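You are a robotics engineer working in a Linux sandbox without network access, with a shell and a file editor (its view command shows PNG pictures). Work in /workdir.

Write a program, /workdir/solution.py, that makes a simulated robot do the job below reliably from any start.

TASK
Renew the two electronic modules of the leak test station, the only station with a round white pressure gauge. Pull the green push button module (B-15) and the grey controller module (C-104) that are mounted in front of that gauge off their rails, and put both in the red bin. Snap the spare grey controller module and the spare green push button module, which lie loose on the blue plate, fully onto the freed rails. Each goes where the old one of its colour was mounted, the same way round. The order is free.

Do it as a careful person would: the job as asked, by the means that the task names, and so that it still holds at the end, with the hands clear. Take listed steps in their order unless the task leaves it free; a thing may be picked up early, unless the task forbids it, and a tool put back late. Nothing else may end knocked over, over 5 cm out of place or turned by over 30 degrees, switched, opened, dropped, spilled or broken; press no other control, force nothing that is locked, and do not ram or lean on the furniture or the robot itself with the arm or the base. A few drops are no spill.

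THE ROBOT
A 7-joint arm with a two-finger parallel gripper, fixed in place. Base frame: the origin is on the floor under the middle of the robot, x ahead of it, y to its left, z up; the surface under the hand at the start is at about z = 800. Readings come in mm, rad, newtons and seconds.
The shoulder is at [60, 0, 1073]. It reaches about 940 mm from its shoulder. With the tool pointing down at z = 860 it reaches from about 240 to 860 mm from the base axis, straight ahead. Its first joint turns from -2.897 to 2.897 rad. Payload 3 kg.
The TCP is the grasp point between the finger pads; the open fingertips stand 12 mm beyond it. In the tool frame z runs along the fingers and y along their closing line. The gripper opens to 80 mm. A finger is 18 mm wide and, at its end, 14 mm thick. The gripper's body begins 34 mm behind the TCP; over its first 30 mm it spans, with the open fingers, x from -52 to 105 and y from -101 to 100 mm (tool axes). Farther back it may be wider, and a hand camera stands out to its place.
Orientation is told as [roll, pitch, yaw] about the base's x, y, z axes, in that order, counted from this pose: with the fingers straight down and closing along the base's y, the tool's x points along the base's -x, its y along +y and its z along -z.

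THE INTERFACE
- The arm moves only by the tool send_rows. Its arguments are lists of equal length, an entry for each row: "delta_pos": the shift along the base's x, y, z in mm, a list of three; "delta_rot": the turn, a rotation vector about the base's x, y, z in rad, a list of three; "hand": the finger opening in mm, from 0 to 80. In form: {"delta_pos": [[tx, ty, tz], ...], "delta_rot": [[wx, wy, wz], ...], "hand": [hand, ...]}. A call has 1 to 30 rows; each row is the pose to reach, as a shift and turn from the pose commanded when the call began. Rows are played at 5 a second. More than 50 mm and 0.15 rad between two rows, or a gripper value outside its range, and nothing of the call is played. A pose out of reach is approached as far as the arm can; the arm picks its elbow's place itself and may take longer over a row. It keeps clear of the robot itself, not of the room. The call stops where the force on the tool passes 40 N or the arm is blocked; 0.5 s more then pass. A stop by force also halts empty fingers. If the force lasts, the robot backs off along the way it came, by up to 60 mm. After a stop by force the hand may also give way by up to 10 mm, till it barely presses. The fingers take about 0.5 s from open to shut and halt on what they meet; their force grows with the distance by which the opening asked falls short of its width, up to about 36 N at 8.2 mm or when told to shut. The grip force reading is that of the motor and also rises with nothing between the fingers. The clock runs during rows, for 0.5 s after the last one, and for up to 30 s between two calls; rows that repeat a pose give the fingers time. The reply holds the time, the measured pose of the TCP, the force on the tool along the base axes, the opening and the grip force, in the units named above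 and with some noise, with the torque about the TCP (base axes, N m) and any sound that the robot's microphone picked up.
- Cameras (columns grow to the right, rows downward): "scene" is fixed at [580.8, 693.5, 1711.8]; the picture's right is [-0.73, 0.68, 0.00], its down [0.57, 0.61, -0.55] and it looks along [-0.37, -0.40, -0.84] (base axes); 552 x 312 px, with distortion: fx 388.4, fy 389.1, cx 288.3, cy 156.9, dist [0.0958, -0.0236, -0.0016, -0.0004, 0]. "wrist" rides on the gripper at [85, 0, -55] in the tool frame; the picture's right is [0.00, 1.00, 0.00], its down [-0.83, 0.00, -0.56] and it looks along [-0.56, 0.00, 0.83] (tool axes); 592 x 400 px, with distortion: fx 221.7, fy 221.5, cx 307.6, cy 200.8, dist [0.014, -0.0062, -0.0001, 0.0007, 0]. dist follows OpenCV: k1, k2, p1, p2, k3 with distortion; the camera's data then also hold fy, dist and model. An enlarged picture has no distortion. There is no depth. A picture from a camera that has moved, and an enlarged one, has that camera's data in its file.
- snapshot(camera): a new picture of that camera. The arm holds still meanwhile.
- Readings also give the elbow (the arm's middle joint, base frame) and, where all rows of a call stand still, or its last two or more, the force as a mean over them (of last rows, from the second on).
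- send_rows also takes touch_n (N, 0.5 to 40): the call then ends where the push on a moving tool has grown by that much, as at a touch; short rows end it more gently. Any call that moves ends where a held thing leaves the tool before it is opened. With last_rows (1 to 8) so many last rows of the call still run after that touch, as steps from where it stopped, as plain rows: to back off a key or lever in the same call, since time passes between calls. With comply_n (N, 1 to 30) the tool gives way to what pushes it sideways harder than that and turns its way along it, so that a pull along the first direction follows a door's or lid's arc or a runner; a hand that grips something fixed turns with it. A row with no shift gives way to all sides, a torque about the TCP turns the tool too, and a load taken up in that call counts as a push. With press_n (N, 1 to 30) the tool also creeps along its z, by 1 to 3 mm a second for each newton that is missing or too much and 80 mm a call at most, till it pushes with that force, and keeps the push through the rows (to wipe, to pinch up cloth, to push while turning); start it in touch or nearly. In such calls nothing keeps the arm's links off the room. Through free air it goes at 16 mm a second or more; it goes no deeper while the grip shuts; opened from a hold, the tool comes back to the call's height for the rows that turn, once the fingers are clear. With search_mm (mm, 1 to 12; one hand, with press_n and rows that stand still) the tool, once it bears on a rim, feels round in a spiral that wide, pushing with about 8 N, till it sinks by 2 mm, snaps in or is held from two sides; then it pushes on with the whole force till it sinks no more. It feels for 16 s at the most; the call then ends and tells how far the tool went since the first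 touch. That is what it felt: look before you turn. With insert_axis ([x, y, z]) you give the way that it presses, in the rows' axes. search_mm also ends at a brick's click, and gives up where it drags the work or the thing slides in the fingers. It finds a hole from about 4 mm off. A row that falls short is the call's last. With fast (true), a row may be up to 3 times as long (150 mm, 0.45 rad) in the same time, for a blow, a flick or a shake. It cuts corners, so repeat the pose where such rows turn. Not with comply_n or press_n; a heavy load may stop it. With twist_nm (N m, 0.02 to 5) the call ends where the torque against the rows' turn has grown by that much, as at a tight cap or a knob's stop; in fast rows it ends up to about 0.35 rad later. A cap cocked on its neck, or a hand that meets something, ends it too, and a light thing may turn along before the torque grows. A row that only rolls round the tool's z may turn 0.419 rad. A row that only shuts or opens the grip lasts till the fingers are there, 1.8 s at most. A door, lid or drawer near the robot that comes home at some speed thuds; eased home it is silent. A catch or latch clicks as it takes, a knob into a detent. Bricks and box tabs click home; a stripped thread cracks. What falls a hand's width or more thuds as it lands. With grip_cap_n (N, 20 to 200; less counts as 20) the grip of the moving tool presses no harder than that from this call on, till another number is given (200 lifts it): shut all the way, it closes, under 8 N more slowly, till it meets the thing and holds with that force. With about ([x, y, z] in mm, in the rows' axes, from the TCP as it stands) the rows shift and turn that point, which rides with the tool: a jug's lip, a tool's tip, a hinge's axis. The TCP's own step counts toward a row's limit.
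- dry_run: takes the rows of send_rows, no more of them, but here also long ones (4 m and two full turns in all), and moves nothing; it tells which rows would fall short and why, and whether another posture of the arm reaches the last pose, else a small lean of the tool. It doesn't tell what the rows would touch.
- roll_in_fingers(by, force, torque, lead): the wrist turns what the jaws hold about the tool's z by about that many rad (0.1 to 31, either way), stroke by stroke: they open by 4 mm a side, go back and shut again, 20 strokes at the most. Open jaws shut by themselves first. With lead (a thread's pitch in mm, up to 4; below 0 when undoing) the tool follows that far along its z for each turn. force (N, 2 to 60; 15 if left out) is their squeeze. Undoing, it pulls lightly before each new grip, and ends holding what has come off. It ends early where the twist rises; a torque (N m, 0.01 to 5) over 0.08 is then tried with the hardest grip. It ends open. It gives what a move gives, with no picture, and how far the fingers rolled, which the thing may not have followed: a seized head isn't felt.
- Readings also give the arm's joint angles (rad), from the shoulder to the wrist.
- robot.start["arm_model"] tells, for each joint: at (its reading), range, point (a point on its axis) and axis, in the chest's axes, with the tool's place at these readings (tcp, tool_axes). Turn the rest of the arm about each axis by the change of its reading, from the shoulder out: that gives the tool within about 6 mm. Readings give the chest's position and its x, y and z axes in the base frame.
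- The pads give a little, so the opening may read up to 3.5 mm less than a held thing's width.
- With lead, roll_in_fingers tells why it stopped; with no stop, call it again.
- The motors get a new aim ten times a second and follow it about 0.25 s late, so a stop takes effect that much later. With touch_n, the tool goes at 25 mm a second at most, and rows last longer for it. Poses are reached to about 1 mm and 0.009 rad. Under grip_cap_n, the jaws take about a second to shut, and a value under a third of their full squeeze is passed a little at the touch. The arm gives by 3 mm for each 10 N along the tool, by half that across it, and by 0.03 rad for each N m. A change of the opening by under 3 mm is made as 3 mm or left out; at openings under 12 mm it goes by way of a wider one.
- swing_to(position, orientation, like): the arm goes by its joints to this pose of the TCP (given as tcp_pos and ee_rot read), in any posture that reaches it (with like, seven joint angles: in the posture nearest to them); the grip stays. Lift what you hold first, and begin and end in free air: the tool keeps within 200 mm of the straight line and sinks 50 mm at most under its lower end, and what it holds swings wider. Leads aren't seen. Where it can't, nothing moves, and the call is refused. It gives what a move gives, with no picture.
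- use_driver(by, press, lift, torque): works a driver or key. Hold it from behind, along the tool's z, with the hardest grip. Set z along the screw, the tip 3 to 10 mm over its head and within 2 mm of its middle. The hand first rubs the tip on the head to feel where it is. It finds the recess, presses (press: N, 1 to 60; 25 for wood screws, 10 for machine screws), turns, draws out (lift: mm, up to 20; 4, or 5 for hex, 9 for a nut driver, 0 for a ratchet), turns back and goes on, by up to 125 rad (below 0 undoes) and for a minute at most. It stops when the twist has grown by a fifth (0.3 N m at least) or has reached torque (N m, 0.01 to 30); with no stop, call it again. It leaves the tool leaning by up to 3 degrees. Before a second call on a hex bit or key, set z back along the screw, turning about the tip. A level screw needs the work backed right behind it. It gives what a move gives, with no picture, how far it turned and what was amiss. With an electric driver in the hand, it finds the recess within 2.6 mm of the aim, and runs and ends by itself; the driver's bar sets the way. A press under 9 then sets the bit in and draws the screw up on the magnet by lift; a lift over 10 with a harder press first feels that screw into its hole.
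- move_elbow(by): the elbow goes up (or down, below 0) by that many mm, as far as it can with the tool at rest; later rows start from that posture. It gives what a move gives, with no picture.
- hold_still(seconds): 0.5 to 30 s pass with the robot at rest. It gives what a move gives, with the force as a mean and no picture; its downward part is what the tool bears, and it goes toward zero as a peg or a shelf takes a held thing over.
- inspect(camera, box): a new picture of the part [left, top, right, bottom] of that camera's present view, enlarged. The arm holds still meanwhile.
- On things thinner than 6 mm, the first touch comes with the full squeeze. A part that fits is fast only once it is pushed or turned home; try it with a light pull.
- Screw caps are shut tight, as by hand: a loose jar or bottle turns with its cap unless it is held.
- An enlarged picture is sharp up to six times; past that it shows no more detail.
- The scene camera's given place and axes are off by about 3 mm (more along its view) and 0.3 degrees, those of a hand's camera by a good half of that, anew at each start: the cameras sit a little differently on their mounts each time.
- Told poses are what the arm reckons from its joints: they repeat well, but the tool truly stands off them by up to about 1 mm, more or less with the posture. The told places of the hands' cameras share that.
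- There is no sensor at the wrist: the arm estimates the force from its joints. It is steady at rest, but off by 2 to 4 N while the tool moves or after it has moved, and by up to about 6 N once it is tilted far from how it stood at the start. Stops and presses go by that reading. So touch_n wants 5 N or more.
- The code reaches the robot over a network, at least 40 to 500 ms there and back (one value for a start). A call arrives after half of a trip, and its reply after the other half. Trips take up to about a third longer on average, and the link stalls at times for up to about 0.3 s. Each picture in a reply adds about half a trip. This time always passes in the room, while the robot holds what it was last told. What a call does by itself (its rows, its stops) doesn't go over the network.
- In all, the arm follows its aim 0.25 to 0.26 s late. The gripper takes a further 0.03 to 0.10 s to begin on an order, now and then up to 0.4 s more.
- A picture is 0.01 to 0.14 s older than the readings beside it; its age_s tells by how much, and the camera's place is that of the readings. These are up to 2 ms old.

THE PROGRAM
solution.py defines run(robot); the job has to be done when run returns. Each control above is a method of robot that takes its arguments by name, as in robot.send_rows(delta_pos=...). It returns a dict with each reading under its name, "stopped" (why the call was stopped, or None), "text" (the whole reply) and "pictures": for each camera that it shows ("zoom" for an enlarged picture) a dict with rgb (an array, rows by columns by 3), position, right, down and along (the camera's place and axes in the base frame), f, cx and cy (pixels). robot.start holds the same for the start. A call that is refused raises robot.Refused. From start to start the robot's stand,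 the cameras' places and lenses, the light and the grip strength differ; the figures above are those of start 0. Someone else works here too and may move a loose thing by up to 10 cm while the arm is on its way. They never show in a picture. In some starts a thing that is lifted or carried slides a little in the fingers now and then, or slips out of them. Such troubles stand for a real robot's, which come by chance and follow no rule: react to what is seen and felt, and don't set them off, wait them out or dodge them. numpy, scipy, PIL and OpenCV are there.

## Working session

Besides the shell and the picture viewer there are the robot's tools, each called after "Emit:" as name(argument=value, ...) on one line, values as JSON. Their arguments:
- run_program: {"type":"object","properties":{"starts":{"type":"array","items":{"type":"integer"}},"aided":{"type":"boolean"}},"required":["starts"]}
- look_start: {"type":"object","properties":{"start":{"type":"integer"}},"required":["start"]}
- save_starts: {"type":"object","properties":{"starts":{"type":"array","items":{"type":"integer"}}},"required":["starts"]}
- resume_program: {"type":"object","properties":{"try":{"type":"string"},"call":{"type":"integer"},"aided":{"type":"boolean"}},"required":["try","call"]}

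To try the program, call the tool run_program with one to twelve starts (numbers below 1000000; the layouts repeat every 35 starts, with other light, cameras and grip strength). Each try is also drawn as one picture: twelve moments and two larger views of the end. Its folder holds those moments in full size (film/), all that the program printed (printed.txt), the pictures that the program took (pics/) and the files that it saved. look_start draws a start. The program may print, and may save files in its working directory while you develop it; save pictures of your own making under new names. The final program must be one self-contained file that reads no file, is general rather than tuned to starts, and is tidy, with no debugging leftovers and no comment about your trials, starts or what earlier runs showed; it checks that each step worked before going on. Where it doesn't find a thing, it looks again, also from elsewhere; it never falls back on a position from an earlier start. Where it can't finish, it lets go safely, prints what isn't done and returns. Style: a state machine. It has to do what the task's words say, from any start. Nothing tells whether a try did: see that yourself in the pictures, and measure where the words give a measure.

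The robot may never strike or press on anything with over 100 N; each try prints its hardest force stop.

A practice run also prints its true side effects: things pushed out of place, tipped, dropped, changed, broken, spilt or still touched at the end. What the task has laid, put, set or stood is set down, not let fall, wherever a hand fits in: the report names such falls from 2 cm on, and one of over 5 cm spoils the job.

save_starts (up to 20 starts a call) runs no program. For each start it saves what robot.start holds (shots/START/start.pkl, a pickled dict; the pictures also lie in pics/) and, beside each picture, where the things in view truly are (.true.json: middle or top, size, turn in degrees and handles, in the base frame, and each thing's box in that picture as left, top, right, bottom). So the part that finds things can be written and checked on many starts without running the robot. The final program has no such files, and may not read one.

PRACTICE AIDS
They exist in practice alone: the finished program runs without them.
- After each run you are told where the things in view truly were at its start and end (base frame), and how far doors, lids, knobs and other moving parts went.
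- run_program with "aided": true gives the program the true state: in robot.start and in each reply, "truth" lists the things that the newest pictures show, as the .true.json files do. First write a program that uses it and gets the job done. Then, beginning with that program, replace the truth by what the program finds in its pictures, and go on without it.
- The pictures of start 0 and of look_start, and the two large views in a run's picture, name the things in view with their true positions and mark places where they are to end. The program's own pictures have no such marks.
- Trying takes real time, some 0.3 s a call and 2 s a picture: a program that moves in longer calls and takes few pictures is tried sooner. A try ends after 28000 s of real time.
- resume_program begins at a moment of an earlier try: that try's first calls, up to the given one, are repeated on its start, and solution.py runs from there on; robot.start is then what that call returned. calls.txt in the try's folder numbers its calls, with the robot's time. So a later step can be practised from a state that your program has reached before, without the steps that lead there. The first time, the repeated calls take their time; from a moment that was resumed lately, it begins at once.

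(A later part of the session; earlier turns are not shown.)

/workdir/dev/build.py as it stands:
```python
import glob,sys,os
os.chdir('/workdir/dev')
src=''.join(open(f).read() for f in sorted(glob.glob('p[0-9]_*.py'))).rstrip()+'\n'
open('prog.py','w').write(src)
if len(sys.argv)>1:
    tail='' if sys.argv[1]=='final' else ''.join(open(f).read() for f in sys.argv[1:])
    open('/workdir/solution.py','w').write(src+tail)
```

```bash
cd /workdir/dev && python3 build.py x_log.py && wc -l ../solution.py && cat p6_job.py
```

```text
1555 ../solution.py
# ---------------------------------------------------------------- the job

PLATE_Z = 800.
TABLE_GAP = 30          # from the plate's far edge to the stations' table
CARRY = 78              # height above the mounts at which a module clears its neighbours and the bin
RIM = 4.7               # a module that stays higher than this above its seat stands on the rail
HOME = 1.6              # one that stays higher than this has not snapped on
STRAY = 170             # a module on the table that is farther than this from a lost one is another station's
AMPLE_ROOM = 120
NUDGES = [(0, 0), (0, -.9), (0, .9), (.9, 0), (-.9, 0), (0, -1.8), (0, 1.8),
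          (.9, -1), (-.9, -1), (.9, 1), (-.9, 1), (1.8, 0), (-1.8, 0)]
MOST_VISITS = 12


class Stuck(Exception):
    """The job cannot be finished."""


def tiles(centre, rings, heights):
    steps = TILE * np.arange(-rings, rings + 1)
    return [np.array([centre[0] + x, centre[1] + y, z]) for x in steps for y in steps for z in heights
            if np.hypot(x, y) <= TILE * (rings + .5)]


def vantage(target, yaw, height):
    """A tool pose from which the camera sees the target well clear of the fingers."""
    ahead = turn(Z * yaw) @ X
    return Pose(facing(yaw), target + Z * height - ahead * max(0, .5 * height - 58))


class Job:
    """A state machine: each state is a method that returns the next one."""

    def __init__(self, robot):
        self.arm = Arm(robot)
        self.modules = [Module(kind, old) for kind in kinds() for old in (True, False)]
        self.module = None      # the one that is being worked on
        self.bench = None       # between the two mounts, with their axes
        self.plate = None       # its extent along the bench's x and y
        self.bin = None
        self.grasp = self.lay_at = None

    def run(self):
        state, visits = self.find_station, Counter()
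        try:
            while state:
                visits[state, self.module] += 1
                if visits[state, self.module] > MOST_VISITS:
                    raise Stuck(f'{state.__name__} keeps failing')
                try:
                    state = state()
                except Dropped:
                    print(f'The {self.module.name} slipped out of the fingers.')
                    self.module.pose, self.arm.load = self.arm.load_pose, None
                    state = self.find_lost
                except (Retry, self.arm.robot.Refused) as reason:
                    print(f'{state.__name__}: {reason}')
        except Exception as reason:
            print(f'Giving up: {reason}.')
        self.finish()

    # ------------------------------------------------------------ states

    def find_station(self):
        """Finds the gauge and the two modules that are mounted in front of it."""
        gauge = self.find_gauge()

        def in_front(pose):
            behind, aside, _ = pose.inv(gauge)
            return 0 < behind < 320 and abs(aside) < 190 and pose.p[2] > PLATE_Z + 25

        outward = bearing(gauge)
        centre = at_level(gauge - 170 * turn(Z * outward) @ X, PLATE_Z + 90)
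        vantages = [vantage(centre, outward + swing, height) for swing, height in ((0, 340), (-.4, 400), (.5, 340))]
        spots = tiles(centre, 1, PLATE_Z + np.array([45, 85, 125]))
        olds = [module for module in self.modules if module.old]
        for module in olds:
            module.kind.mount = module.pose = self.find_standing(module.shape, vantages, spots, in_front)
            if not module.pose:
                raise Stuck(f'the {module.name} was not found in front of the gauge')
        self.bench = Pose(olds[0].pose.R, np.mean([module.pose.p for module in olds], 0))
        return self.find_loose_things

    def find_loose_things(self):
        """Finds the blue plate, and the bin and the spares on it."""
        for place in self.overviews:
            self.go_to_look(place)
            points = self.bench.inv(plate_points(self.arm.look(), PLATE_Z))
            if len(points) > 3000:
                self.plate = np.percentile(points[:, :2], [.3, 99.7], axis=0).T
                break
        else:
            raise Stuck('the blue plate was not found')
        self.track_bin()
        for module in self.modules:
            if not module.old:
                module.pose = self.find_on_plate(module, self.overviews, self.plate_tiles)
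                if not module.pose:
                    raise Stuck(f'the {module.name} was not found')
        return self.choose_task

    def choose_task(self):
        """Chooses the first module that is due and that the hand can take."""
        due = [module for module in self.modules if not module.done]
        for module in due:
            self.module = module
            if (module.old or self.rail_is_free()) and self.plan_grasp():
                return self.approach
        if due:
            raise Stuck(f'the {due[0].name} lies where the hand cannot take it')
        return None

    def approach(self):
        """Comes down towards the module in two steps, and measures anew after each how it lies."""
        arm, module = self.arm, self.module
        planned = module.pose
        arm.opening = opening_for(self.grasp.width)
        arm.travel(self.grasping(90), self.floor)
        for near in (False, True):
            if near and arm.move(self.grasping(45), step=5, touch=TOUCH):
                return self.back_off
            if not self.follow(module):
                return self.find_lost
            if not module.pose.near(planned, 15, .2):
                return self.choose_task
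        return self.grip

    def grip(self):
        """Goes round the module and closes the fingers on it."""
        arm, module, tool = self.arm, self.module, self.grasping(0)
        arm.settle(self.grasping(45))
        if arm.move(tool, step=4, touch=TOUCH) and not arm.pose.near(tool, 3, .05):
            return self.back_off
        arm.move(tool)
        if not arm.grip(module.shape, tool @ self.grasp.square.inv, self.grasp.width):
            return self.back_off
        module.failed_tools.clear()
        return self.lift

    def back_off(self):
        """Withdraws from a grasp that has failed."""
        arm = self.arm
        arm.release(opening_for(self.grasp.width))
        arm.move(backed(arm.pose, 50), step=10)
        self.module.failed_tools.append(self.grasping(0))
        self.look_over()
        return self.choose_task if self.follow(self.module) else self.find_lost

    def lift(self):
        """Pulls the module slowly straight up until it is free."""
        arm, module = self.arm, self.module
        if arm.see_load() and not module.loose:
            R, held = turn(Z * bearing(module.pose.R[:, 0])), module.kind.hold.p
            module.kind.mount = Pose(R, arm.load_pose(held) - R @ held)
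        module.loose = True
        arm.move(arm.pose.shifted(Z * 16), step=2)
        if arm.load_pose.p[2] < module.pose.p[2] + 10:
            raise Retry('the module did not come off')
        if module.old:
            return self.bin_old
        return self.lay_spare if self.lay_at else self.seat_spare

    def bin_old(self):
        """Carries the old module to the bin and sets it down there."""
        arm, module = self.arm, self.module
        self.leave_station()
        for _ in range(6):
            in_hand, bin_was = arm.in_hand, self.bin
            release = self.choose_release()
            above = release.shifted(Z * (self.floor - module.shape.bottom(release @ in_hand)))
            arm.travel(above, self.floor)
            arm.see_load()
            self.track_bin()
            if arm.in_hand.near(in_hand, 2.5, .05) and self.bin.near(bin_was, 12, .1):
                break
        else:
            raise Retry('the bin or the module keeps moving')
        arm.travel(above, self.floor)
        if not self.set_down(self.bin @ bin_was.inv @ release):
            raise Retry('something is in the way')
        self.let_go(Z)
        return self.check_bin

    def check_bin(self):
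        """Makes sure that the old module lies in the bin, and notes where."""
        module = self.module
        spot = at_level(module.middle, self.bin.p[2] + BIN_FLOOR)
        across = self.bin.R[:, 0] * np.sign(self.bin.R[:, 0] @ self.bench.R[:, 0])
        above = Pose(facing(bearing(across)), spot + 60 * across + Z * 270)
        pose = self.find_standing(module.shape, [above], [spot], lambda pose: self.in_bin(pose(module.shape.middle)),
                                  self.others(module), nearest_rest(module.pose.R))
        if not pose:
            return self.find_lost
        module.pose, module.done = pose, True
        return self.choose_task

    def seat_spare(self):
        """Brings the spare over its rail, feels for the seat and snaps it on."""
        arm, kind = self.arm, self.module.kind

        def seat(height, nudge=(0, 0)):
            return kind.mount.shifted(kind.mount.R @ [*nudge, height]) @ arm.in_hand.inv

        def well_held():
            return arm.see_load() and arm.in_hand.inv.near(kind.hold, 8, .14)

        arm.travel(seat(CARRY), self.floor)
        if not well_held():
            return self.park_spare
        arm.settle(seat(CARRY))
        if arm.move(seat(9), step=5, touch=TOUCH):
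            return self.park_spare
        for nudge in NUDGES:
            if not well_held():
                break
            arm.heard_snap = False
            arm.settle(seat(7.5, nudge))
            arm.move(seat(-5, nudge), step=.8, touch=12)
            if self.above_seat < RIM and self.push_home():
                self.let_go(Z)
                return self.check_seat
            arm.move(arm.pose.shifted(Z * (9 - self.above_seat)), step=2)
        return self.park_spare

    def check_seat(self):
        """Makes sure by eye that the spare stands as the old module stood."""
        module, mount = self.module, self.module.kind.mount
        self.arm.travel(backed(mount @ module.kind.hold, 90), self.floor)
        if not self.follow(module):
            return self.find_lost
        module.done = module.pose.near(mount, 3, .04) and module.pose.p[2] < mount.p[2] + HOME
        return self.choose_task

    def park_spare(self):
        """Chooses where to set the held spare back on the plate, to take it afresh."""
        arm, module = self.arm, self.module
        for spot in self.free_spots():
            self.lay_at = module.shape.stood((self.lay_at or module.kind.mount).R, spot)
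            tool = self.lay_at @ arm.in_hand.inv
            if module.untried(tool) and hand_fits(tool, arm.load_width, self.obstacles()):
                return self.lay_spare
        raise Stuck('there is no room on the plate')

    def lay_spare(self):
        """Sets the held spare down at the place chosen for it."""
        arm = self.arm
        self.leave_station()
        arm.travel(self.lay_at.shifted(Z * 30) @ arm.in_hand.inv, self.floor + 20)
        arm.see_load()
        if not self.set_down(self.lay_at @ arm.in_hand.inv):
            return self.park_spare
        self.let_go(-arm.pose.R[:, 2])
        return self.choose_task

    def find_lost(self):
        """Finds the module that has slipped out of the fingers or is not where it was."""
        module = self.module
        self.empty_hand()
        self.look_over()
        self.find_fallen(module)
        module.done = module.old and self.in_bin(module.middle)
        return self.choose_task

    def finish(self):
        """Leaves the hand empty and clear of everything, and tells what is not done."""
        arm = self.arm
        with suppress(Exception):
            if arm.load:
                self.leave_station()
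                arm.travel(Pose(arm.pose.R, at_level(self.free_spots()[0], arm.pose.p[2])), self.floor)
        with suppress(Retry, arm.robot.Refused):
            self.empty_hand()
            if self.bench:
                arm.travel(self.overviews[0], self.floor)
        for module in self.modules:
            if not module.done:
                print(f'Not done: the {module.name} is not {"in the bin" if module.old else "on its rail"}.')
        if all(module.done for module in self.modules):
            print('Both modules are renewed.')

    # ------------------------------------------------------------ what is known

    @property
    def outward(self):
        return bearing(self.bench.R[:, 0])

    @property
    def floor(self):
        """The height above which the hand and its load may travel."""
        return (self.bench.p[2] if self.bench else PLATE_Z + 150) + CARRY + (0 if self.arm.load else 25)

    @property
    def overviews(self):
        """Tool poses from which the plate is seen."""
        return [Pose(facing(self.outward), self.bench([x, y, 360]))
                for x, y in ((-300, -100), (-330, -350), (-300, 100))]

    @property
    def plate_tiles(self):
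        near, far = self.plate[0]
        spots = [at_level(self.bench([x, y, 0]), PLATE_Z)
                 for x in np.arange(near + 40, far, .9 * TILE) for y in np.arange(-700, 400, TILE)]
        return [spot for spot in spots if np.hypot(*spot[:2]) < 750]

    @property
    def binned(self):
        return [module for module in self.modules if module.old and module.done]

    @property
    def above_seat(self):
        return self.arm.load_pose.p[2] - self.module.kind.mount.p[2]

    def beyond_plate(self, point):
        return self.bench.inv(point)[0] - self.plate[0, 1]

    def in_bin(self, point):
        x, y, z = self.bin.inv(point)
        return abs(x) < 65 and abs(y) < 105 and z < 115

    def others(self, but):
        """The bin and the known modules but one, as (shape, pose) pairs."""
        return [(BIN, self.bin)] + [(module.shape, module.pose) for module in self.modules
                                    if module.pose and module is not but]

    def unclaimed(self, module, pose):
        """Whether a module that is seen in this pose is not known to be another one."""
        return all(np.linalg.norm(pose(module.shape.middle) - other.middle) > 40
                   for other in self.modules if other.pose and other is not module)

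    def obstacles(self):
        fixed = furniture(self.plate[0, 1] + TABLE_GAP, PLATE_Z - self.bench.p[2])
        return [(fixed, self.bench)] + self.others(self.module)

    def room(self, spot):
        """How much room the hand has round a place on the plate."""
        (near, far), (right, left) = self.plate
        x, y, _ = self.bench.inv(spot)
        if self.in_bin(spot) or not 330 < np.hypot(*spot[:2]) < 650:
            return 0
        points = np.concatenate([pose(shape.points) for shape, pose in self.others(self.module)])
        return min(np.linalg.norm(points[:, :2] - spot[:2], axis=1).min(), far + TABLE_GAP - x,
                   2 * (x - near), 2 * (y - right), 2 * (left - y), AMPLE_ROOM)

    def free_spots(self):
        """Places on the plate with room round them, near the station if that can be."""
        (_, far), (right, left) = self.plate
        spots = [at_level(self.bench([x, y, 0]), PLATE_Z)
                 for x in (far - 150, far - 110) for y in np.arange(right, left, 40)]
        spots.sort(key=lambda spot: .1 * level_distance(spot, self.bench.p) - self.room(spot))
        return distinct(spots, lambda a, b: level_distance(a, b) < 70, 5)

    def rail_is_free(self):
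        return clearance(self.module.shape, self.module.kind.mount, self.others(self.module)) > 3

    # ------------------------------------------------------------ looking

    def go_to_look(self, place):
        """Takes the camera to a vantage, or as near to it as the arm gets."""
        with suppress(Retry):
            self.arm.travel(place, self.floor)
        if not self.arm.calibrated:
            self.arm.calibrate()

    def find_gauge(self):
        """Looks round the robot for the round white dial."""
        arm = self.arm
        start = bearing(arm.pose.p)
        for (radius, height), swing in itertools.product(((380, 1280), (300, 1340)), (0, -.55, .55, -1.1, 1.1)):
            azimuth = np.clip(start + swing, -.7, 1.8)
            self.go_to_look(Pose(facing(azimuth, -.3 * Y), turn(Z * azimuth) @ [radius, 0, height]))
            for dial in dials(arm.look())[:4]:
                for _, place, marked in dials(arm.look(dial.place, 50)):
                    if marked and np.linalg.norm(place - dial.place) < 150 and np.hypot(*place[:2]) > 500:
                        return place
        raise Stuck('the white gauge was not found')

    def confirm(self, shape, pose, freedom, others):
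        """Fits a shape in an enlarged picture; gives its pose and the share of edges matched."""
        view = self.arm.look(pose(shape.middle), 1.3 * shape.radius, others)
        unit_reach = max(1, shape.radius / 60, view.scale(pose(shape.middle)) * 2.2)
        return max((fit(shape, pose, [view], unit_reach * np.array(reaches), freedom)
                    for reaches in ((2.5, 1.5, 1, 1), (8, 6, 4, 2.5, 1.5, 1, 1))), key=lambda trial: trial[1])

    def follow(self, module):
        """Measures a module's pose anew; tells whether it was seen about where it had been."""
        pose, quality = self.confirm(module.shape, module.pose, ANY_WAY, self.others(module))
        if quality > SEEN:
            module.pose = pose
        return quality > SEEN

    def find_standing(self, shape, vantages, spots, wanted, others=(), rest=RESTS[0]):
        """Looks from one vantage after another for a thing that stands on a known face; gives its pose or None."""
        arm = self.arm
        centre = np.mean(spots, 0)
        half = max(level_distance(spot, centre) for spot in spots) + TILE / 2 + shape.radius
        for place in vantages:
            self.go_to_look(place)
            guesses = search(shape, arm.look(centre, half, others), spots, yawed([rest], 24), upright=True)
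            trials = []
            for guess in list(filter(wanted, guesses))[:4]:
                pose, quality = self.confirm(shape, guess, STANDING, others)
                if quality > SEEN and wanted(pose):
                    trials.append((quality, pose))
                    if quality > LIKELY:
                        break
            if trials:
                return max(trials, key=lambda trial: trial[0])[1]
        return None

    def find_on_plate(self, module, vantages, spots):
        """The pose in which a module stands on the plate, or None."""
        def wanted(pose):
            return abs(pose.p[2] - PLATE_Z) < 30 and not self.in_bin(pose.p) and self.unclaimed(module, pose)

        return self.find_standing(module.shape, vantages, spots, wanted, [(BIN, self.bin)])

    def track_bin(self):
        """Measures the bin where it was last seen, or else searches the plate for it."""
        contents = [(module.shape, module.pose) for module in self.binned]
        pose, quality = self.confirm(BIN, self.bin, STANDING, contents) if self.bin else (None, 0)
        if quality < SEEN:
            pose = self.find_standing(BIN, self.overviews, self.plate_tiles, lambda pose: abs(pose.p[2] - PLATE_Z) < 30)
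        if not pose:
            raise Stuck('the red bin was not found')
        for module in self.binned:
            module.pose = pose @ self.bin.inv @ module.pose
        self.bin = pose

    def look_over(self):
        """Brings the bin and the loose modules that are not being worked on up to date."""
        self.go_to_look(self.overviews[0])
        self.track_bin()
        for module in self.modules:
            if module.loose and not module.done and module is not self.module and not self.follow(module):
                pose = self.find_on_plate(module, self.overviews[:1], tiles(module.middle, 0, [PLATE_Z]))
                if pose:
                    module.pose = pose
                else:
                    self.find_fallen(module)
                    self.go_to_look(self.overviews[0])

    def find_fallen(self, module):
        """Looks for a module, which may lie on any face, in ever wider rings round where it was last."""
        arm, shape, others = self.arm, module.shape, self.others(module)
        centre = at_level(module.middle, self.bench.p[2])

        def wanted(pose):
            middle = pose(shape.middle)
            return (PLATE_Z - 25 < shape.bottom(pose) < self.floor and self.unclaimed(module, pose)
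                    and (self.beyond_plate(middle) < TABLE_GAP or level_distance(middle, centre) < STRAY))

        def resting_spots(centre, rings):
            return ([spot for spot in tiles(centre, rings, [PLATE_Z]) if self.beyond_plate(spot) < TILE / 2]
                    + [spot for spot in tiles(centre, rings, self.bench.p[2:]) if self.beyond_plate(spot) > -TILE / 2])

        examined = []
        for rings, swing in ((2, 0), (1, .9), (3, -.4), (3, .4)):
            self.go_to_look(vantage(centre, self.outward + swing, 230 + 50 * rings))
            view = arm.look(centre, TILE * (rings + 1), others)
            guesses = search(shape, view, resting_spots(centre, rings), yawed(RESTS, 16), upright=False)
            for guess in list(filter(wanted, guesses))[:6]:
                middle = guess(shape.middle)
                if all(level_distance(middle, place) > 45 for place in examined):
                    examined.append(middle)
                    pose = self.examine(shape, middle, resting_spots(middle, 0), others)
                    if pose and wanted(pose):
                        module.pose = pose
                        return
        raise Stuck(f'the {module.name} was not found again')

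    def examine(self, shape, middle, spots, others):
        """Finds from two close views how a shape lies at a place; None if it is not there."""
        views = []
        for swing in (-.5, 1.):
            self.go_to_look(vantage(at_level(middle, self.bench.p[2]), self.outward + swing, 190))
            views.append(self.arm.look(middle, 105, others))
        leaning = [turn(angle * axis) @ R for R in RESTS for axis in (X, Y) for angle in (-.6, .6)]
        for rotations in (yawed(RESTS, 20), yawed(leaning, 16)):
            starts = [pose for view in views for pose in search(shape, view, spots, rotations, upright=False)[:8]]
            poses = [fit(shape, start, views, (10, 7, 5, 3, 2, 1.5, 1.3, 1.3))[0] for start in starts]
            qualities = [np.mean([fit(shape, pose, [view], (2, 1.3, 1.3))[1] for view in views]) for pose in poses]
            if max(qualities, default=0) > LIKELY:
                return poses[np.argmax(qualities)]
        return None

    # ------------------------------------------------------------ planning

    def grasping(self, back):
        """The tool pose of the chosen grasp, so far back along the fingers."""
        return backed(self.module.pose @ self.grasp.tool, back)

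    def plan_grasp(self):
        """Chooses a grasp, and for a spare that cannot be mounted in it a pose to lay it in; tells if there is one."""
        module, kind = self.module, self.module.kind
        if not module.loose or module.pose.near(kind.mount, 7, .05) and not module.failed_tools:
            plan = Grasp(0, kind.hold, kind.hold, kind.pinches[0].width), None
        else:
            plan = grasp_plan(module, self.free_spots(), self.obstacles(), self.arm.can_reach)
        if plan:
            self.grasp, self.lay_at = plan
        return bool(plan)

    def choose_release(self):
        arm = self.arm
        contents = [(module.shape, self.bin.inv @ module.pose) for module in self.binned]
        for tool in itertools.islice(release_poses(arm.load, arm.in_hand, arm.load_width, contents), 200):
            tool = self.bin @ tool
            if self.module.untried(tool) and wrist_allows(tool) and arm.can_reach(tool.shifted(Z * 150), tool):
                return tool
        raise Stuck('there is no room in the bin')

    # ------------------------------------------------------------ handling

    def leave_station(self):
        """Lifts the load clear and, if it is among the mounts, draws it out towards the robot."""
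        arm = self.arm
        up = arm.pose.shifted(Z * max(0, self.floor - arm.load.bottom(arm.load_pose)))
        out = np.clip(self.bench.inv(up.p)[0] + 60, 0, 60)
        arm.move(up, up.shifted(-out * self.bench.R[:, 0]), step=25)

    def set_down(self, tool):
        """Lowers the load straight to the tool pose, and on until it is borne; tells whether it got there."""
        arm = self.arm
        arm.settle(Pose(tool.R, at_level(tool.p, arm.pose.p[2])))
        if not arm.move(tool.shifted(Z * 8), step=5, touch=TOUCH):
            arm.move(tool.shifted(-Z * 40), step=1.8, touch=TOUCH)
        if arm.pose.p[2] < tool.p[2] + 12:
            return True
        self.module.failed_tools.append(tool)
        arm.move(arm.pose.shifted(Z * 40), step=10)
        return False

    def let_go(self, away):
        """Opens the hand, notes where that leaves the module, and draws the hand away."""
        arm = self.arm
        self.module.pose = arm.load_pose
        arm.release(opening_for(arm.load_width))
        arm.move(arm.pose.shifted(50 * away), step=5, touch=2 * TOUCH)

    def push_home(self):
        """Pushes the spare down on its rail; tells whether it went home and holds against a light pull."""
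        arm = self.arm
        for force in (21, 27):
            arm.move(arm.pose.shifted(-Z * (5 + force / 2)), step=.65, touch=force)
            arm.ease_off()
            arm.see_load()
            allowance = HOME if arm.heard_snap else HOME / 2
            if self.above_seat < allowance:
                arm.move(arm.pose.shifted(Z * 4), step=.4, touch=6)
                if self.above_seat < allowance:
                    return True
        return False

    def empty_hand(self):
        """Sets down whatever the fingers still hold, opens them and lifts the hand."""
        arm = self.arm
        arm.load = None
        arm.set_fingers(arm.opening)
        if arm.width > arm.opening + 2.5:
            arm.move(Pose(arm.pose.R, at_level(arm.pose.p, PLATE_Z)), step=4, touch=TOUCH)
        arm.release()
        arm.move(backed(arm.pose, 40), step=10)


def run(robot):
    Job(robot).run()
```

```bash
cd /workdir/dev && cat p1_geometry.py p2_models.py
```

```text
"""Renews the push button module and the controller module of the leak test station.

Things are found by laying simple solid models over the hand camera's pictures.
Lengths are in mm, angles in rad, forces in N.
"""
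import itertools
from collections import Counter, namedtuple
from contextlib import suppress
from functools import cache

import cv2
import numpy as np
from scipy.ndimage import gaussian_filter
from scipy.spatial import ConvexHull
from scipy.spatial.transform import Rotation

# ---------------------------------------------------------------- geometry

X, Y, Z = np.eye(3)


def turn(vector):
    return Rotation.from_rotvec(vector).as_matrix()


def rotation_vector(matrix):
    return Rotation.from_matrix(matrix).as_rotvec()


def unit(vector):
    return np.asarray(vector, float) / np.linalg.norm(vector)


def bearing(vector):
    return np.arctan2(vector[1], vector[0])


def level_distance(a, b):
    return np.linalg.norm((a - b)[:2])


def at_level(point, z):
    return np.array([point[0], point[1], z])


def distinct(things, alike, most=np.inf):
    """The first things of a list, leaving out those that are like an earlier one."""
    kept = []
    for thing in things:
        if len(kept) < most and not any(alike(thing, other) for other in kept):
            kept.append(thing)
    return kept


class Pose:
    """A rigid placement with rotation R and position p; calling it places points."""

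    def __init__(self, R=np.eye(3), p=(0, 0, 0)):
        self.R, self.p = np.array(R, float), np.array(p, float)

    def __call__(self, points):
        return np.asarray(points, float) @ self.R.T + self.p

    def __matmul__(self, other):
        return Pose(self.R @ other.R, self(other.p))

    @property
    def inv(self):
        return Pose(self.R.T, -self.p @ self.R)

    def shifted(self, shift):
        return Pose(self.R, self.p + shift)

    def turned(self, vector, about):
        R = turn(vector)
        return Pose(R @ self.R, R @ (self.p - about) + about)

    def near(self, other, distance, angle):
        return (np.linalg.norm(self.p - other.p) < distance
                and np.linalg.norm(rotation_vector(self.R @ other.R.T)) < angle)


class Prism:
    """A convex outline drawn out from low to high along one axis."""

    def __init__(self, colour, outline, axis, low, high):
        outline = np.array(outline, float)
        n = len(outline)
        sides = (np.roll(outline, -1, 0) - outline)[:, ::-1] * [1, -1]
        outward = np.sign(np.sum(sides * (outline - outline.mean(0)), 1))
        sides *= (outward / np.linalg.norm(sides, axis=1))[:, None]
        i = np.arange(n)
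        j = (i + 1) % n
        self.colour = colour
        self.corners = np.r_[np.insert(outline, axis, low, 1), np.insert(outline, axis, high, 1)]
        self.normals = np.r_[np.insert(sides, axis, 0, 1), [-np.eye(3)[axis], np.eye(3)[axis]]]
        self.offsets = (self.normals @ self.corners.T).max(1)
        self.edges = self.corners[np.r_[np.c_[i, j], np.c_[i, j] + n, np.c_[j, j + n]]]
        self.flanks = self.normals[np.r_[np.c_[i, [n] * n], np.c_[i, [n + 1] * n], np.c_[i, j]]]


def box(colour, x, y, z):
    return Prism(colour, [(x[0], y[0]), (x[1], y[0]), (x[1], y[1]), (x[0], y[1])], 2, *sorted(z))


def rod(colour, x, y, radius, z):
    angles = np.arange(14) * np.pi / 7
    return Prism(colour, np.c_[x + radius * np.cos(angles), y + radius * np.sin(angles)], 2, *z)


class Shape:
    """A rigid thing made of prisms, with points strung along its edges."""

    def __init__(self, parts, spacing=2.):
        self.parts, self.spacing = parts, spacing
        self.colours = np.array([part.colour for part in parts], float)
        self.corners, self.normals, self.offsets, edges, flanks = (
            np.concatenate([getattr(part, name) for part in parts])
            for name in ('corners', 'normals', 'offsets', 'edges', 'flanks'))
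        self.firsts = np.cumsum([0] + [len(part.offsets) for part in parts[:-1]])
        self.middle = (self.corners.min(0) + self.corners.max(0)) / 2
        self.radius = np.linalg.norm(self.corners - self.middle, axis=1).max()
        spans = edges[:, 1] - edges[:, 0]
        lengths = np.linalg.norm(spans, axis=1)
        counts = np.round(lengths / spacing).astype(int)
        edge = np.repeat(np.arange(len(edges)), counts)
        shares = np.concatenate([(np.arange(count) + .5) / count for count in counts if count])
        self.points = edges[edge, 0] + spans[edge] * shares[:, None]
        self.tangents = spans[edge] / lengths[edge, None]
        self.flanks = flanks[edge]

    def cast(self, origin, rays):
        """Where each ray first hits, in ray lengths (inf for a miss), and which part."""
        slope = np.float32(self.normals @ rays.T)
        slope[np.abs(slope) < 1e-7] = 1e-7
        t = np.float32(self.offsets - self.normals @ origin)[:, None] / slope
        enter = np.maximum.reduceat(np.where(slope < 0, t, -np.inf), self.firsts)
        leave = np.minimum.reduceat(np.where(slope > 0, t, np.inf), self.firsts)
        enter[(enter >= leave) | (enter <= 0)] = np.inf
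        return enter.min(0), enter.argmin(0)

    def gap(self, points):
        """The least distance of the points from the shape; negative inside it."""
        points = points[np.linalg.norm(points - self.middle, axis=1) < self.radius + 30]
        heights = self.normals @ points.T - self.offsets[:, None]
        return np.maximum.reduceat(heights, self.firsts).min(initial=30)

    def bottom(self, pose):
        return pose(self.corners)[:, 2].min()

    def stood(self, R, spot):
        """The pose with rotation R that has the shape's middle over the spot and its bottom on it."""
        pose = Pose(R, spot - R @ self.middle)
        return pose.shifted(Z * (spot[2] - self.bottom(pose)))


def clearance(shape, pose, others):
    """The least distance between a placed shape and some other (shape, pose) pairs."""
    least = np.inf
    for other, place in others:
        relative = place.inv @ pose
        least = min(least, other.gap(relative(shape.points)), shape.gap(relative.inv(other.points)))
    return least


# ---------------------------------------------------------------- models
# A module's axes: z up from its feet, x to its back, y along its rail.

GREEN, BOARD, LIME = (45, 84, 64), (6, 32, 15), (5, 75, 42)
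RED, BIN_RED, PLUM = (108, 22, 13), (66, 5, 4), (42, 27, 30)
DARK, GREY, WHITE, BAND = (31, 32, 31), (82, 85, 82), (125, 126, 123), (28, 43, 52)


def feet(colour, inner, reach):
    """The ribs that clasp the rail."""
    return [box(colour, (-inner - 4.8, -inner), (-reach, reach), (0, 5.7)),
            box(colour, (inner, inner + 4.8), (-reach, -5.3), (0, 5.7)),
            box(colour, (inner, inner + 4.8), (5.3, reach), (0, 5.7))]


BUTTON_MODULE = Shape([
    Prism(GREEN, [(-28, 5.7), (28, 5.7), (35.6, 15.6), (35.6, 30.9), (32.6, 31.6), (-30.4, 31.6),
                  (-35.6, 26.7), (-35.6, 15.6)], 1, -40.1, 40.1),
    *[box(GREEN, (-36.2, 36.2), (side * 40.1, side * 43), (9.8, 32.9)) for side in (-1, 1)],
    box(BOARD, (-28.3, 31.5), (-40.1, 40.1), (31.6, 33)),
    box(DARK, (18.7, 29.6), (-35.8, 35.8), (33, 43.4)),
    box(PLUM, (-15.5, -2.4), (-33.8, -15.2), (33, 45.9)),
    *[box(DARK, (-16.5, -1.3), (y - 7.6, y + 7.6), (33, 38.8)) for y in (0, 22.9)],
    rod(RED, -8.9, 0, 6.7, (38.8, 46.3)),
    rod(LIME, -8.9, 22.9, 6.7, (38.8, 46.3)),
    rod(DARK, 8.5, -20, 4.2, (33, 49.1)),
    rod(RED, 8.5, -31, 3.1, (33, 45)),
    *feet(GREEN, 18.4, 40)])

CONTROLLER = Shape([
    Prism(GREY, [(-32, 5.7), (32, 5.7), (32, 76), (27.3, 81.7), (-23.9, 81.7), (-32, 71.8)], 1, -34.7, 34.7),
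    box(BAND, (14.7, 24.7), (-33, 33), (81.7, 81.8)),
    box(WHITE, (-17.9, -5.6), (5.3, 30.8), (81.7, 81.8)),
    rod(DARK, -3.9, -14.8, 9.4, (81.7, 86.5)),
    box(GREEN, (-37.7, -32), (-32, 32), (21.8, 28.7)),
    *feet(GREY, 18.8, 33)])

BIN_FLOOR = 4
BIN = Shape([
    box(BIN_RED, (-70.5, 70.5), (-113, 113), (0, BIN_FLOOR)),
    *[Prism(BIN_RED, [(side * 68, 0), (side * 70.5, 0), (side * 75, 125), (side * 72.5, 125)], 1, -116, 116)
      for side in (-1, 1)],
    Prism(BIN_RED, [(-110.5, 0), (-113, 0), (-117.5, 125), (-115, 125)], 0, -72.5, 72.5),
    Prism(BIN_RED, [(110.5, 0), (113, 0), (115.5, 65), (113, 65)], 0, -70.5, 70.5),
    *[box(BIN_RED, (side * 62, side * 72.5), (113.5, 117), (65, 125)) for side in (-1, 1)],
    box(BIN_RED, (-69, 69), (-114, -105), (109, 117))], spacing=4)


def furniture(edge, depth):
    """What the hand has to keep off, from between the mounts: the plate, the table and the fittings on it."""
    wide = (-1200, 1200)
    return Shape([box(GREY, (-600, edge), wide, (depth - 50, depth)),
                  box(GREY, (edge, 400), wide, (depth, -2)),
                  Prism(GREY, [(77, 0), (135, 96), (400, 96), (400, 0)], 1, *wide),     # air hoses
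                  box(GREY, (160, 400), wide, (0, 250)),                                # gauge and test head
                  box(GREY, (50, 400), (-31, 400), (0, 72)),                            # valves
                  box(GREY, (-55, 50), (82, 110), (0, 78)),                             # power unit
                  box(GREY, (60, 400), (-175, -105), (0, 22)),                          # terminal box
                  box(GREY, (-20, 400), (-1200, -175), (0, 90))], 15)                   # next station


def fingers(opening):
    parts = []
    for side in (-1, 1):
        pad, plate, back, base, knee, elbow = side * (opening / 2 + np.array([.2, 9, 14.4, 11.7, 15.4, 26]))
        parts += [box(DARK, (-9.3, 9.3), (pad, plate), (-4.8, 10)),
                  box(WHITE, (-9.3, 9.3), (plate, back), (-4.8, 10)),
                  Prism(WHITE, [(plate, -4.8), (back, -4.8), (elbow, -20.5), (knee, -20.5)], 0, -9.3, 9.3),
                  box(WHITE, (-10.3, 10.3), (base, elbow), (-36, -23.5))]
    return parts


PALM = box(WHITE, (-21, 21), (-101, 101), (-105, -34))
WRIST = [Prism(DARK, [(76, -63), (96, -50), (110, -70), (90, -84)], 1, -18, 18),
         box(DARK, (21, 90), (-8, 8), (-95, -72)),
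         box(DARK, (-52, -21), (-20, 20), (-82, -46)),
         box(WHITE, (-50, 50), (-50, 50), (-260, -105))]


def hand(opening):
    return Shape(fingers(opening) + [PALM] + WRIST, spacing=5)
```

```bash
cd /workdir/dev && cat p3_vision.py
```

```text
# ---------------------------------------------------------------- vision

def tone(rgb):
    return np.log(np.float32(rgb) + 12)


class View:
    """A picture without distortion, its camera, and the (shape, pose) pairs that may hide things in it."""

    def __init__(self, picture, pose, blockers=()):
        self.pose, self.blockers = pose, list(blockers)
        self.focus = np.array([picture['f'], picture.get('fy', picture['f'])], float)
        self.centre = np.array([picture['cx'], picture['cy']], float)
        self.rgb = np.ascontiguousarray(picture['rgb'])
        if 'dist' in picture:
            camera = np.r_[np.c_[np.diag(self.focus), self.centre], [Z]]
            self.rgb = cv2.undistort(self.rgb, camera, np.array(picture['dist'], float))
        self.size = np.array(self.rgb.shape[1::-1])

    def project(self, points):
        local = self.pose.inv(points)
        return local[..., :2] / np.maximum(local[..., 2:], 1) * self.focus + self.centre

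    def rays(self, pixels):
        return np.insert((pixels - self.centre) / self.focus, 2, 1, -1) @ self.pose.R.T

    def at_height(self, pixels, z):
        rays = self.rays(pixels)
        return self.pose.p + rays * (z - self.pose.p[2]) / np.minimum(rays[..., 2:], -1e-3)

    def scale(self, points):
        """Millimetres per pixel at these points."""
        return self.pose.inv(points)[..., 2] / self.focus[0]

    def shows(self, points):
        pixels = self.project(points)
        return np.all((pixels > 4) & (pixels < self.size - 5), -1)

    def cast(self, shape, pose, rays):
        return shape.cast(pose.inv(self.pose.p), rays @ pose.R)

    def blocked_at(self, rays):
        return np.min([np.full(len(rays), np.inf)] + [self.cast(*other, rays)[0] for other in self.blockers], 0)


def visible_edges(shape, pose, view):
    """The edge points in view: their places, their pixels and the edges' normals in the picture."""
    points = pose(shape.points)
    facing = np.einsum('nij,nj->ni', shape.flanks, shape.points - pose.inv(view.pose.p)) < 0
    sharp = np.sum(shape.flanks[:, 0] * shape.flanks[:, 1], 1) < .85
    keep = np.flatnonzero((facing[:, 0] ^ facing[:, 1] | facing[:, 0] & sharp) & view.shows(points))
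    rays = points[keep] - view.pose.p
    keep = keep[view.cast(shape, pose, rays)[0] > 1 - .5 / np.linalg.norm(rays, axis=1)]
    pixels = view.project(points[keep])
    along = view.project(points[keep] + .1 * shape.tangents[keep] @ pose.R.T) - pixels
    return points[keep], pixels, along[:, ::-1] * [1, -1] / (np.linalg.norm(along, axis=1)[:, None] + 1e-9)


def match_edges(shape, pose, view, reach):
    """Seeks each model edge across itself; gives its points, their gradients, offsets in mm and weights."""
    points, pixels, normals = visible_edges(shape, pose, view)
    free = view.blocked_at(points - view.pose.p) > 1
    points, pixels, normals = points[free], pixels[free], normals[free]
    if len(points) < 10:
        return np.zeros((0, 3)), np.zeros((0, 3)), np.zeros(0), np.zeros(0)
    scale = view.scale(points)
    across = .6 * normals / scale[:, None]
    (before, first), (after, second) = (view.cast(shape, pose, view.rays(pixels + side * across))
                                        for side in (-1, 1))
    expected = (tone(shape.colours[second]) - tone(shape.colours[first])) * np.isfinite(before + after)[:, None]
    contrast = np.linalg.norm(expected, axis=1)[:, None]

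    pitch = max(reach / 8 / np.median(scale), .5)
    steps = np.arange(-13, 14) * pitch
    image = cv2.GaussianBlur(tone(view.rgb), (0, 0), max(.9 * pitch, .6))
    lines = pixels[:, None] + steps[:, None] * normals[:, None]
    profile = np.mean([cv2.remap(image, np.float32(lines + side * across[:, None, ::-1] * [1, -1]), None,
                                 cv2.INTER_LINEAR, borderMode=cv2.BORDER_REPLICATE) for side in (-1, 0, 1)], 0)
    change = profile[:, 2:] - profile[:, :-2]
    strength = np.where(contrast > .6, np.einsum('nkc,nc->nk', change, expected / (contrast + 1e-9)).clip(0),
                        np.linalg.norm(change, axis=2))
    left, middle, right, steps = strength[:, :-2], strength[:, 1:-1], strength[:, 2:], steps[2:-2]
    merit = (middle >= left) * (middle > right) * np.sqrt(middle) * np.exp(-(steps / (8 * pitch)) ** 2)
    best = merit.argmax(1)
    a, b, c = (values[np.arange(len(best)), best] for values in (left, middle, right))
    offsets = (steps[best] + pitch * np.clip(.5 * (a - c) / (a - 2 * b + c - 1e-9), -.5, .5)) * scale
    weights = np.clip((b - .03) / .1, 0, 1) * (merit.max(1) > 0)
    local = view.pose.inv(points)
    gradients = np.c_[normals, -np.sum(normals * local[:, :2], 1) / local[:, 2]] @ view.pose.R.T
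    return points, gradients, offsets, weights


ANY_WAY = np.eye(6)     # rows of shift and turn that a fit may combine
SHIFTING, STANDING = ANY_WAY[:3], ANY_WAY[[0, 1, 2, 5]]
SEEN, LIKELY, SURE = .52, .62, .72      # shares of matched edges
LEAST_SHOWN = .2                        # with less than this share of its edges in view, a shape's fit counts less


def fit(shape, pose, views, reaches=(4, 2.5, 1.5, 1, 1), freedom=ANY_WAY):
    """Moves the model's edges onto the pictures' edges; gives the pose and the share of edges matched."""
    for reach in reaches:
        about = pose(shape.middle)
        points, gradients, offsets, weights = map(
            np.concatenate, zip(*(match_edges(shape, pose, view, reach) for view in views)))
        if len(points) < 30:
            return pose, 0.
        J = np.c_[gradients, np.cross(points - about, gradients) / shape.radius] @ freedom.T @ freedom
        misses = offsets
        for width in (1, .7, .5, .35, .3, .3):
            trust = weights / (1 + (misses / (width * reach)) ** 2) ** 2
            step = np.linalg.solve(J.T @ (J * trust[:, None]) + .5 * np.eye(6), J.T @ (offsets * trust))
            misses = offsets - J @ step
        pose = pose.turned(step[3:] / shape.radius, about).shifted(step[:3])
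    matched = np.sum(weights * np.exp(-.5 * (misses / (.4 * reach)) ** 2))
    return pose, matched / max(len(points), LEAST_SHOWN * len(shape.points) * len(views))


TILE = 100


def likelihood(image, colour):
    """How likely a surface of this colour gives each pixel's tone, in any shade and with any sheen."""
    total = weights = 0
    for shade, (sheen, share) in itertools.product(np.linspace(-1, 1, 11), ((0, 6), (12, 2), (30, 1), (55, 1))):
        weight = share * np.exp(-.5 * (shade / .45) ** 2)
        miss = image - tone(np.multiply(colour, np.exp(shade)) + sheen)
        total, weights = total + weight * np.exp(-.5 * np.sum(miss ** 2, 2) / .13 ** 2), weights + weight
    return total / weights / (2.5 * .13) ** 3


class Evidence:
    """Coarse maps of a view that tell how well a shape's colours and edges suit each place."""
    MARGIN = 64

    def __init__(self, shape, view, spots):
        self.shape, self.view = Shape(shape.parts, 2 * shape.spacing), view
        scale, ground = np.median(view.scale(spots)), np.min(spots, 0)[2]
        size = np.round(view.size / max(min(shape.radius / 22, 5) / scale, 1)).astype(int)
        self.cell = view.size / size
        self.area = self.cell.prod() * scale ** 2
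        image = tone(cv2.resize(view.rgb, size, interpolation=cv2.INTER_AREA))
        bins = np.int32((image - tone(0)) / .2)
        counts = np.zeros((16, 16, 16))
        np.add.at(counts, tuple(bins.T), 1 / (size.prod() * .2 ** 3))
        common = gaussian_filter(counts, .6)[tuple(bins.T)].T + .02
        suits = {colour: np.log(.2 + .8 * likelihood(image, colour) / common).clip(max=2)
                 for colour in {part.colour for part in shape.parts}}
        maps = [suits[part.colour] for part in shape.parts]
        gy, gx = np.gradient(image, axis=(0, 1))
        energy = np.sum(gx * gx + gy * gy, 2) + .08 ** 2
        maps += [gaussian_filter(np.sum(term, 2) / energy, .6) for term in (gx * gx - gy * gy, 2 * gx * gy)]
        rays = view.rays(self.pixels(self.grid((0, 0), size)))
        free = (view.blocked_at(rays) * -rays[:, 2] > view.pose.p[2] - ground - 25).reshape(size).T
        self.maps = np.pad(np.float32(maps) * free, [(0, 0)] + [(self.MARGIN, self.MARGIN)] * 2)

    @staticmethod
    def grid(low, high):
        return np.mgrid[low[0]:high[0], low[1]:high[1]].reshape(2, -1).T

    def pixels(self, cells):
        return (cells + .5) * self.cell - .5

    def cells(self, pixels):
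        return np.int32(np.floor((pixels + .5) / self.cell))

    def slide(self, pose, span):
        """Slides the shape level by up to span mm to where it suits best; gives the score and the pose."""
        shape, view, middle = self.shape, self.view, pose(self.shape.middle)
        reach = min(int(span / self.cell[0] / view.scale(middle)), self.MARGIN // 2 - 1)
        outline = self.cells(view.project(pose(shape.corners)).clip(-reach * self.cell, view.size + reach * self.cell))
        cells = self.grid(outline.min(0), outline.max(0))
        depth, parts = view.cast(shape, pose, view.rays(self.pixels(cells)))
        cells, parts = cells[np.isfinite(depth)], parts[np.isfinite(depth)]
        _, pixels, normals = visible_edges(shape, pose, view)
        edges = self.cells(pixels)
        windows = np.lib.stride_tricks.sliding_window_view(self.maps, (2 * reach + 1,) * 2, (1, 2))
        (u, v), (eu, ev) = cells.T + self.MARGIN - reach, edges.T + self.MARGIN - reach
        nx, ny = np.float32(normals.T)
        colour = windows[parts, v, u].sum(0) * self.area
        lines = (np.tensordot(nx * nx - ny * ny, windows[-2, ev, eu], 1)
                 + np.tensordot(2 * nx * ny, windows[-1, ev, eu], 1)) * shape.spacing
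        scores = colour / 12 + lines
        shift = np.array(np.unravel_index(scores.argmax(), scores.shape))[::-1] - reach
        return scores.max(), pose.shifted(view.at_height(view.project(middle) + shift * self.cell, middle[2]) - middle)

    def climb(self, pose, axes):
        """Improves a pose by small turns about the given axes and steps along the line of sight."""
        score, pose = self.slide(pose, 30)
        for size in (1, 1, .5):
            for axis in [None, *axes]:
                middle = pose(self.shape.middle)
                trials = [pose.shifted(.04 * step * (self.view.pose.p - middle)) if axis is None
                          else pose.turned(.16 * step * axis, middle) for step in (-size, size)]
                score, pose = max([(score, pose)] + [self.slide(trial, 15) for trial in trials],
                                  key=lambda trial: trial[0])
        return score, pose


def search(shape, view, spots, rotations, upright):
    """The likeliest poses of a shape that rests within half a tile of one of the spots, best first."""
    def best_poses(trials, most):
        return distinct([pose for _, pose in sorted(trials, key=lambda trial: -trial[0])], alike, most)

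    def alike(a, b):
        return np.linalg.norm(a(shape.middle) - b(shape.middle)) < 45 and a.near(b, np.inf, .4)

    spots = [spot for spot in spots if view.shows(spot + Z * shape.middle[2])]
    if not spots:
        return []
    evidence = Evidence(shape, view, spots)
    trials = [evidence.slide(shape.stood(R, spot), .55 * TILE) for spot in spots for R in rotations]
    axes, most = ([Z], 12) if upright else ([Z, X, Y], 40)
    return best_poses([evidence.climb(pose, axes) for pose in best_poses(trials, most)], 20)


DIAL_WIDTH = 39.5
Dial = namedtuple('Dial', 'merit place marked')


def dials(view):
    """Round white patches with a darker hub, best first, placed by their size as if they were the gauge."""
    pale = view.rgb.min(2)
    cells = np.dstack(np.meshgrid(*[np.linspace(-1.4, 1.4, 57)] * 2))
    ring = np.linalg.norm(cells, axis=2)
    found = []
    for level in range(50, 230, 10):
        for contour in cv2.findContours(np.uint8(pale > level), cv2.RETR_LIST, cv2.CHAIN_APPROX_NONE)[0]:
            if len(contour) < 24:
                continue
            centre, axes, angle = cv2.fitEllipse(contour)
            if not min(axes) > max(8, .5 * max(axes)):
                continue
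            stretch = turn(Z * np.radians(angle))[:2, :2] * axes / 2
            rough = np.std(np.linalg.norm((contour[:, 0] - centre) @ np.linalg.inv(stretch).T, axis=1))
            if rough > .07:
                continue
            disc = cv2.remap(pale, np.float32(cells @ stretch.T + centre), None, cv2.INTER_LINEAR)
            disc = disc / max(np.percentile(disc[ring < .85], 75), 1)
            rim, hub = np.median(disc[(ring > 1.15) & (ring < 1.4)]), disc[ring < .2].min()
            rays = view.rays(contour[::1 + len(contour) // 80, 0])
            rays /= np.linalg.norm(rays, axis=1)[:, None]
            distance = DIAL_WIDTH / (np.arccos((rays @ rays.T).min()) + .5 / view.focus[0])
            if rim < .7 and hub < .9 and 200 < distance < 1000:
                marks = cv2.connectedComponents(np.uint8((disc < .8) & (ring < .8)))[0] - 1
                place = view.pose.p + distance * unit(view.rays(np.array(centre)))
                marked = marks >= 4 and hub < .7 and np.median(disc[ring < .8]) > .85
                found.append(Dial(2 - rim - hub - 10 * rough, place, marked))
    return distinct(sorted(found, key=lambda dial: -dial.merit),
                    lambda a, b: np.linalg.norm(view.project(a.place) - view.project(b.place)) <= 10)


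def plate_points(view, z):
    """Points of the largest blue area in the view, taken to lie at height z."""
    red, green, blue = np.moveaxis(tone(cv2.blur(view.rgb, (3, 3))), 2, 0)
    mask = cv2.morphologyEx(np.uint8((blue - red > .8) & (blue - green > .25)), cv2.MORPH_OPEN, np.ones((5, 5)))
    count, labels, stats, _ = cv2.connectedComponentsWithStats(mask)
    if count < 2:
        return np.zeros((0, 3))
    return view.at_height(np.argwhere(labels == 1 + stats[1:, cv2.CC_STAT_AREA].argmax())[:, ::-1], z)
```

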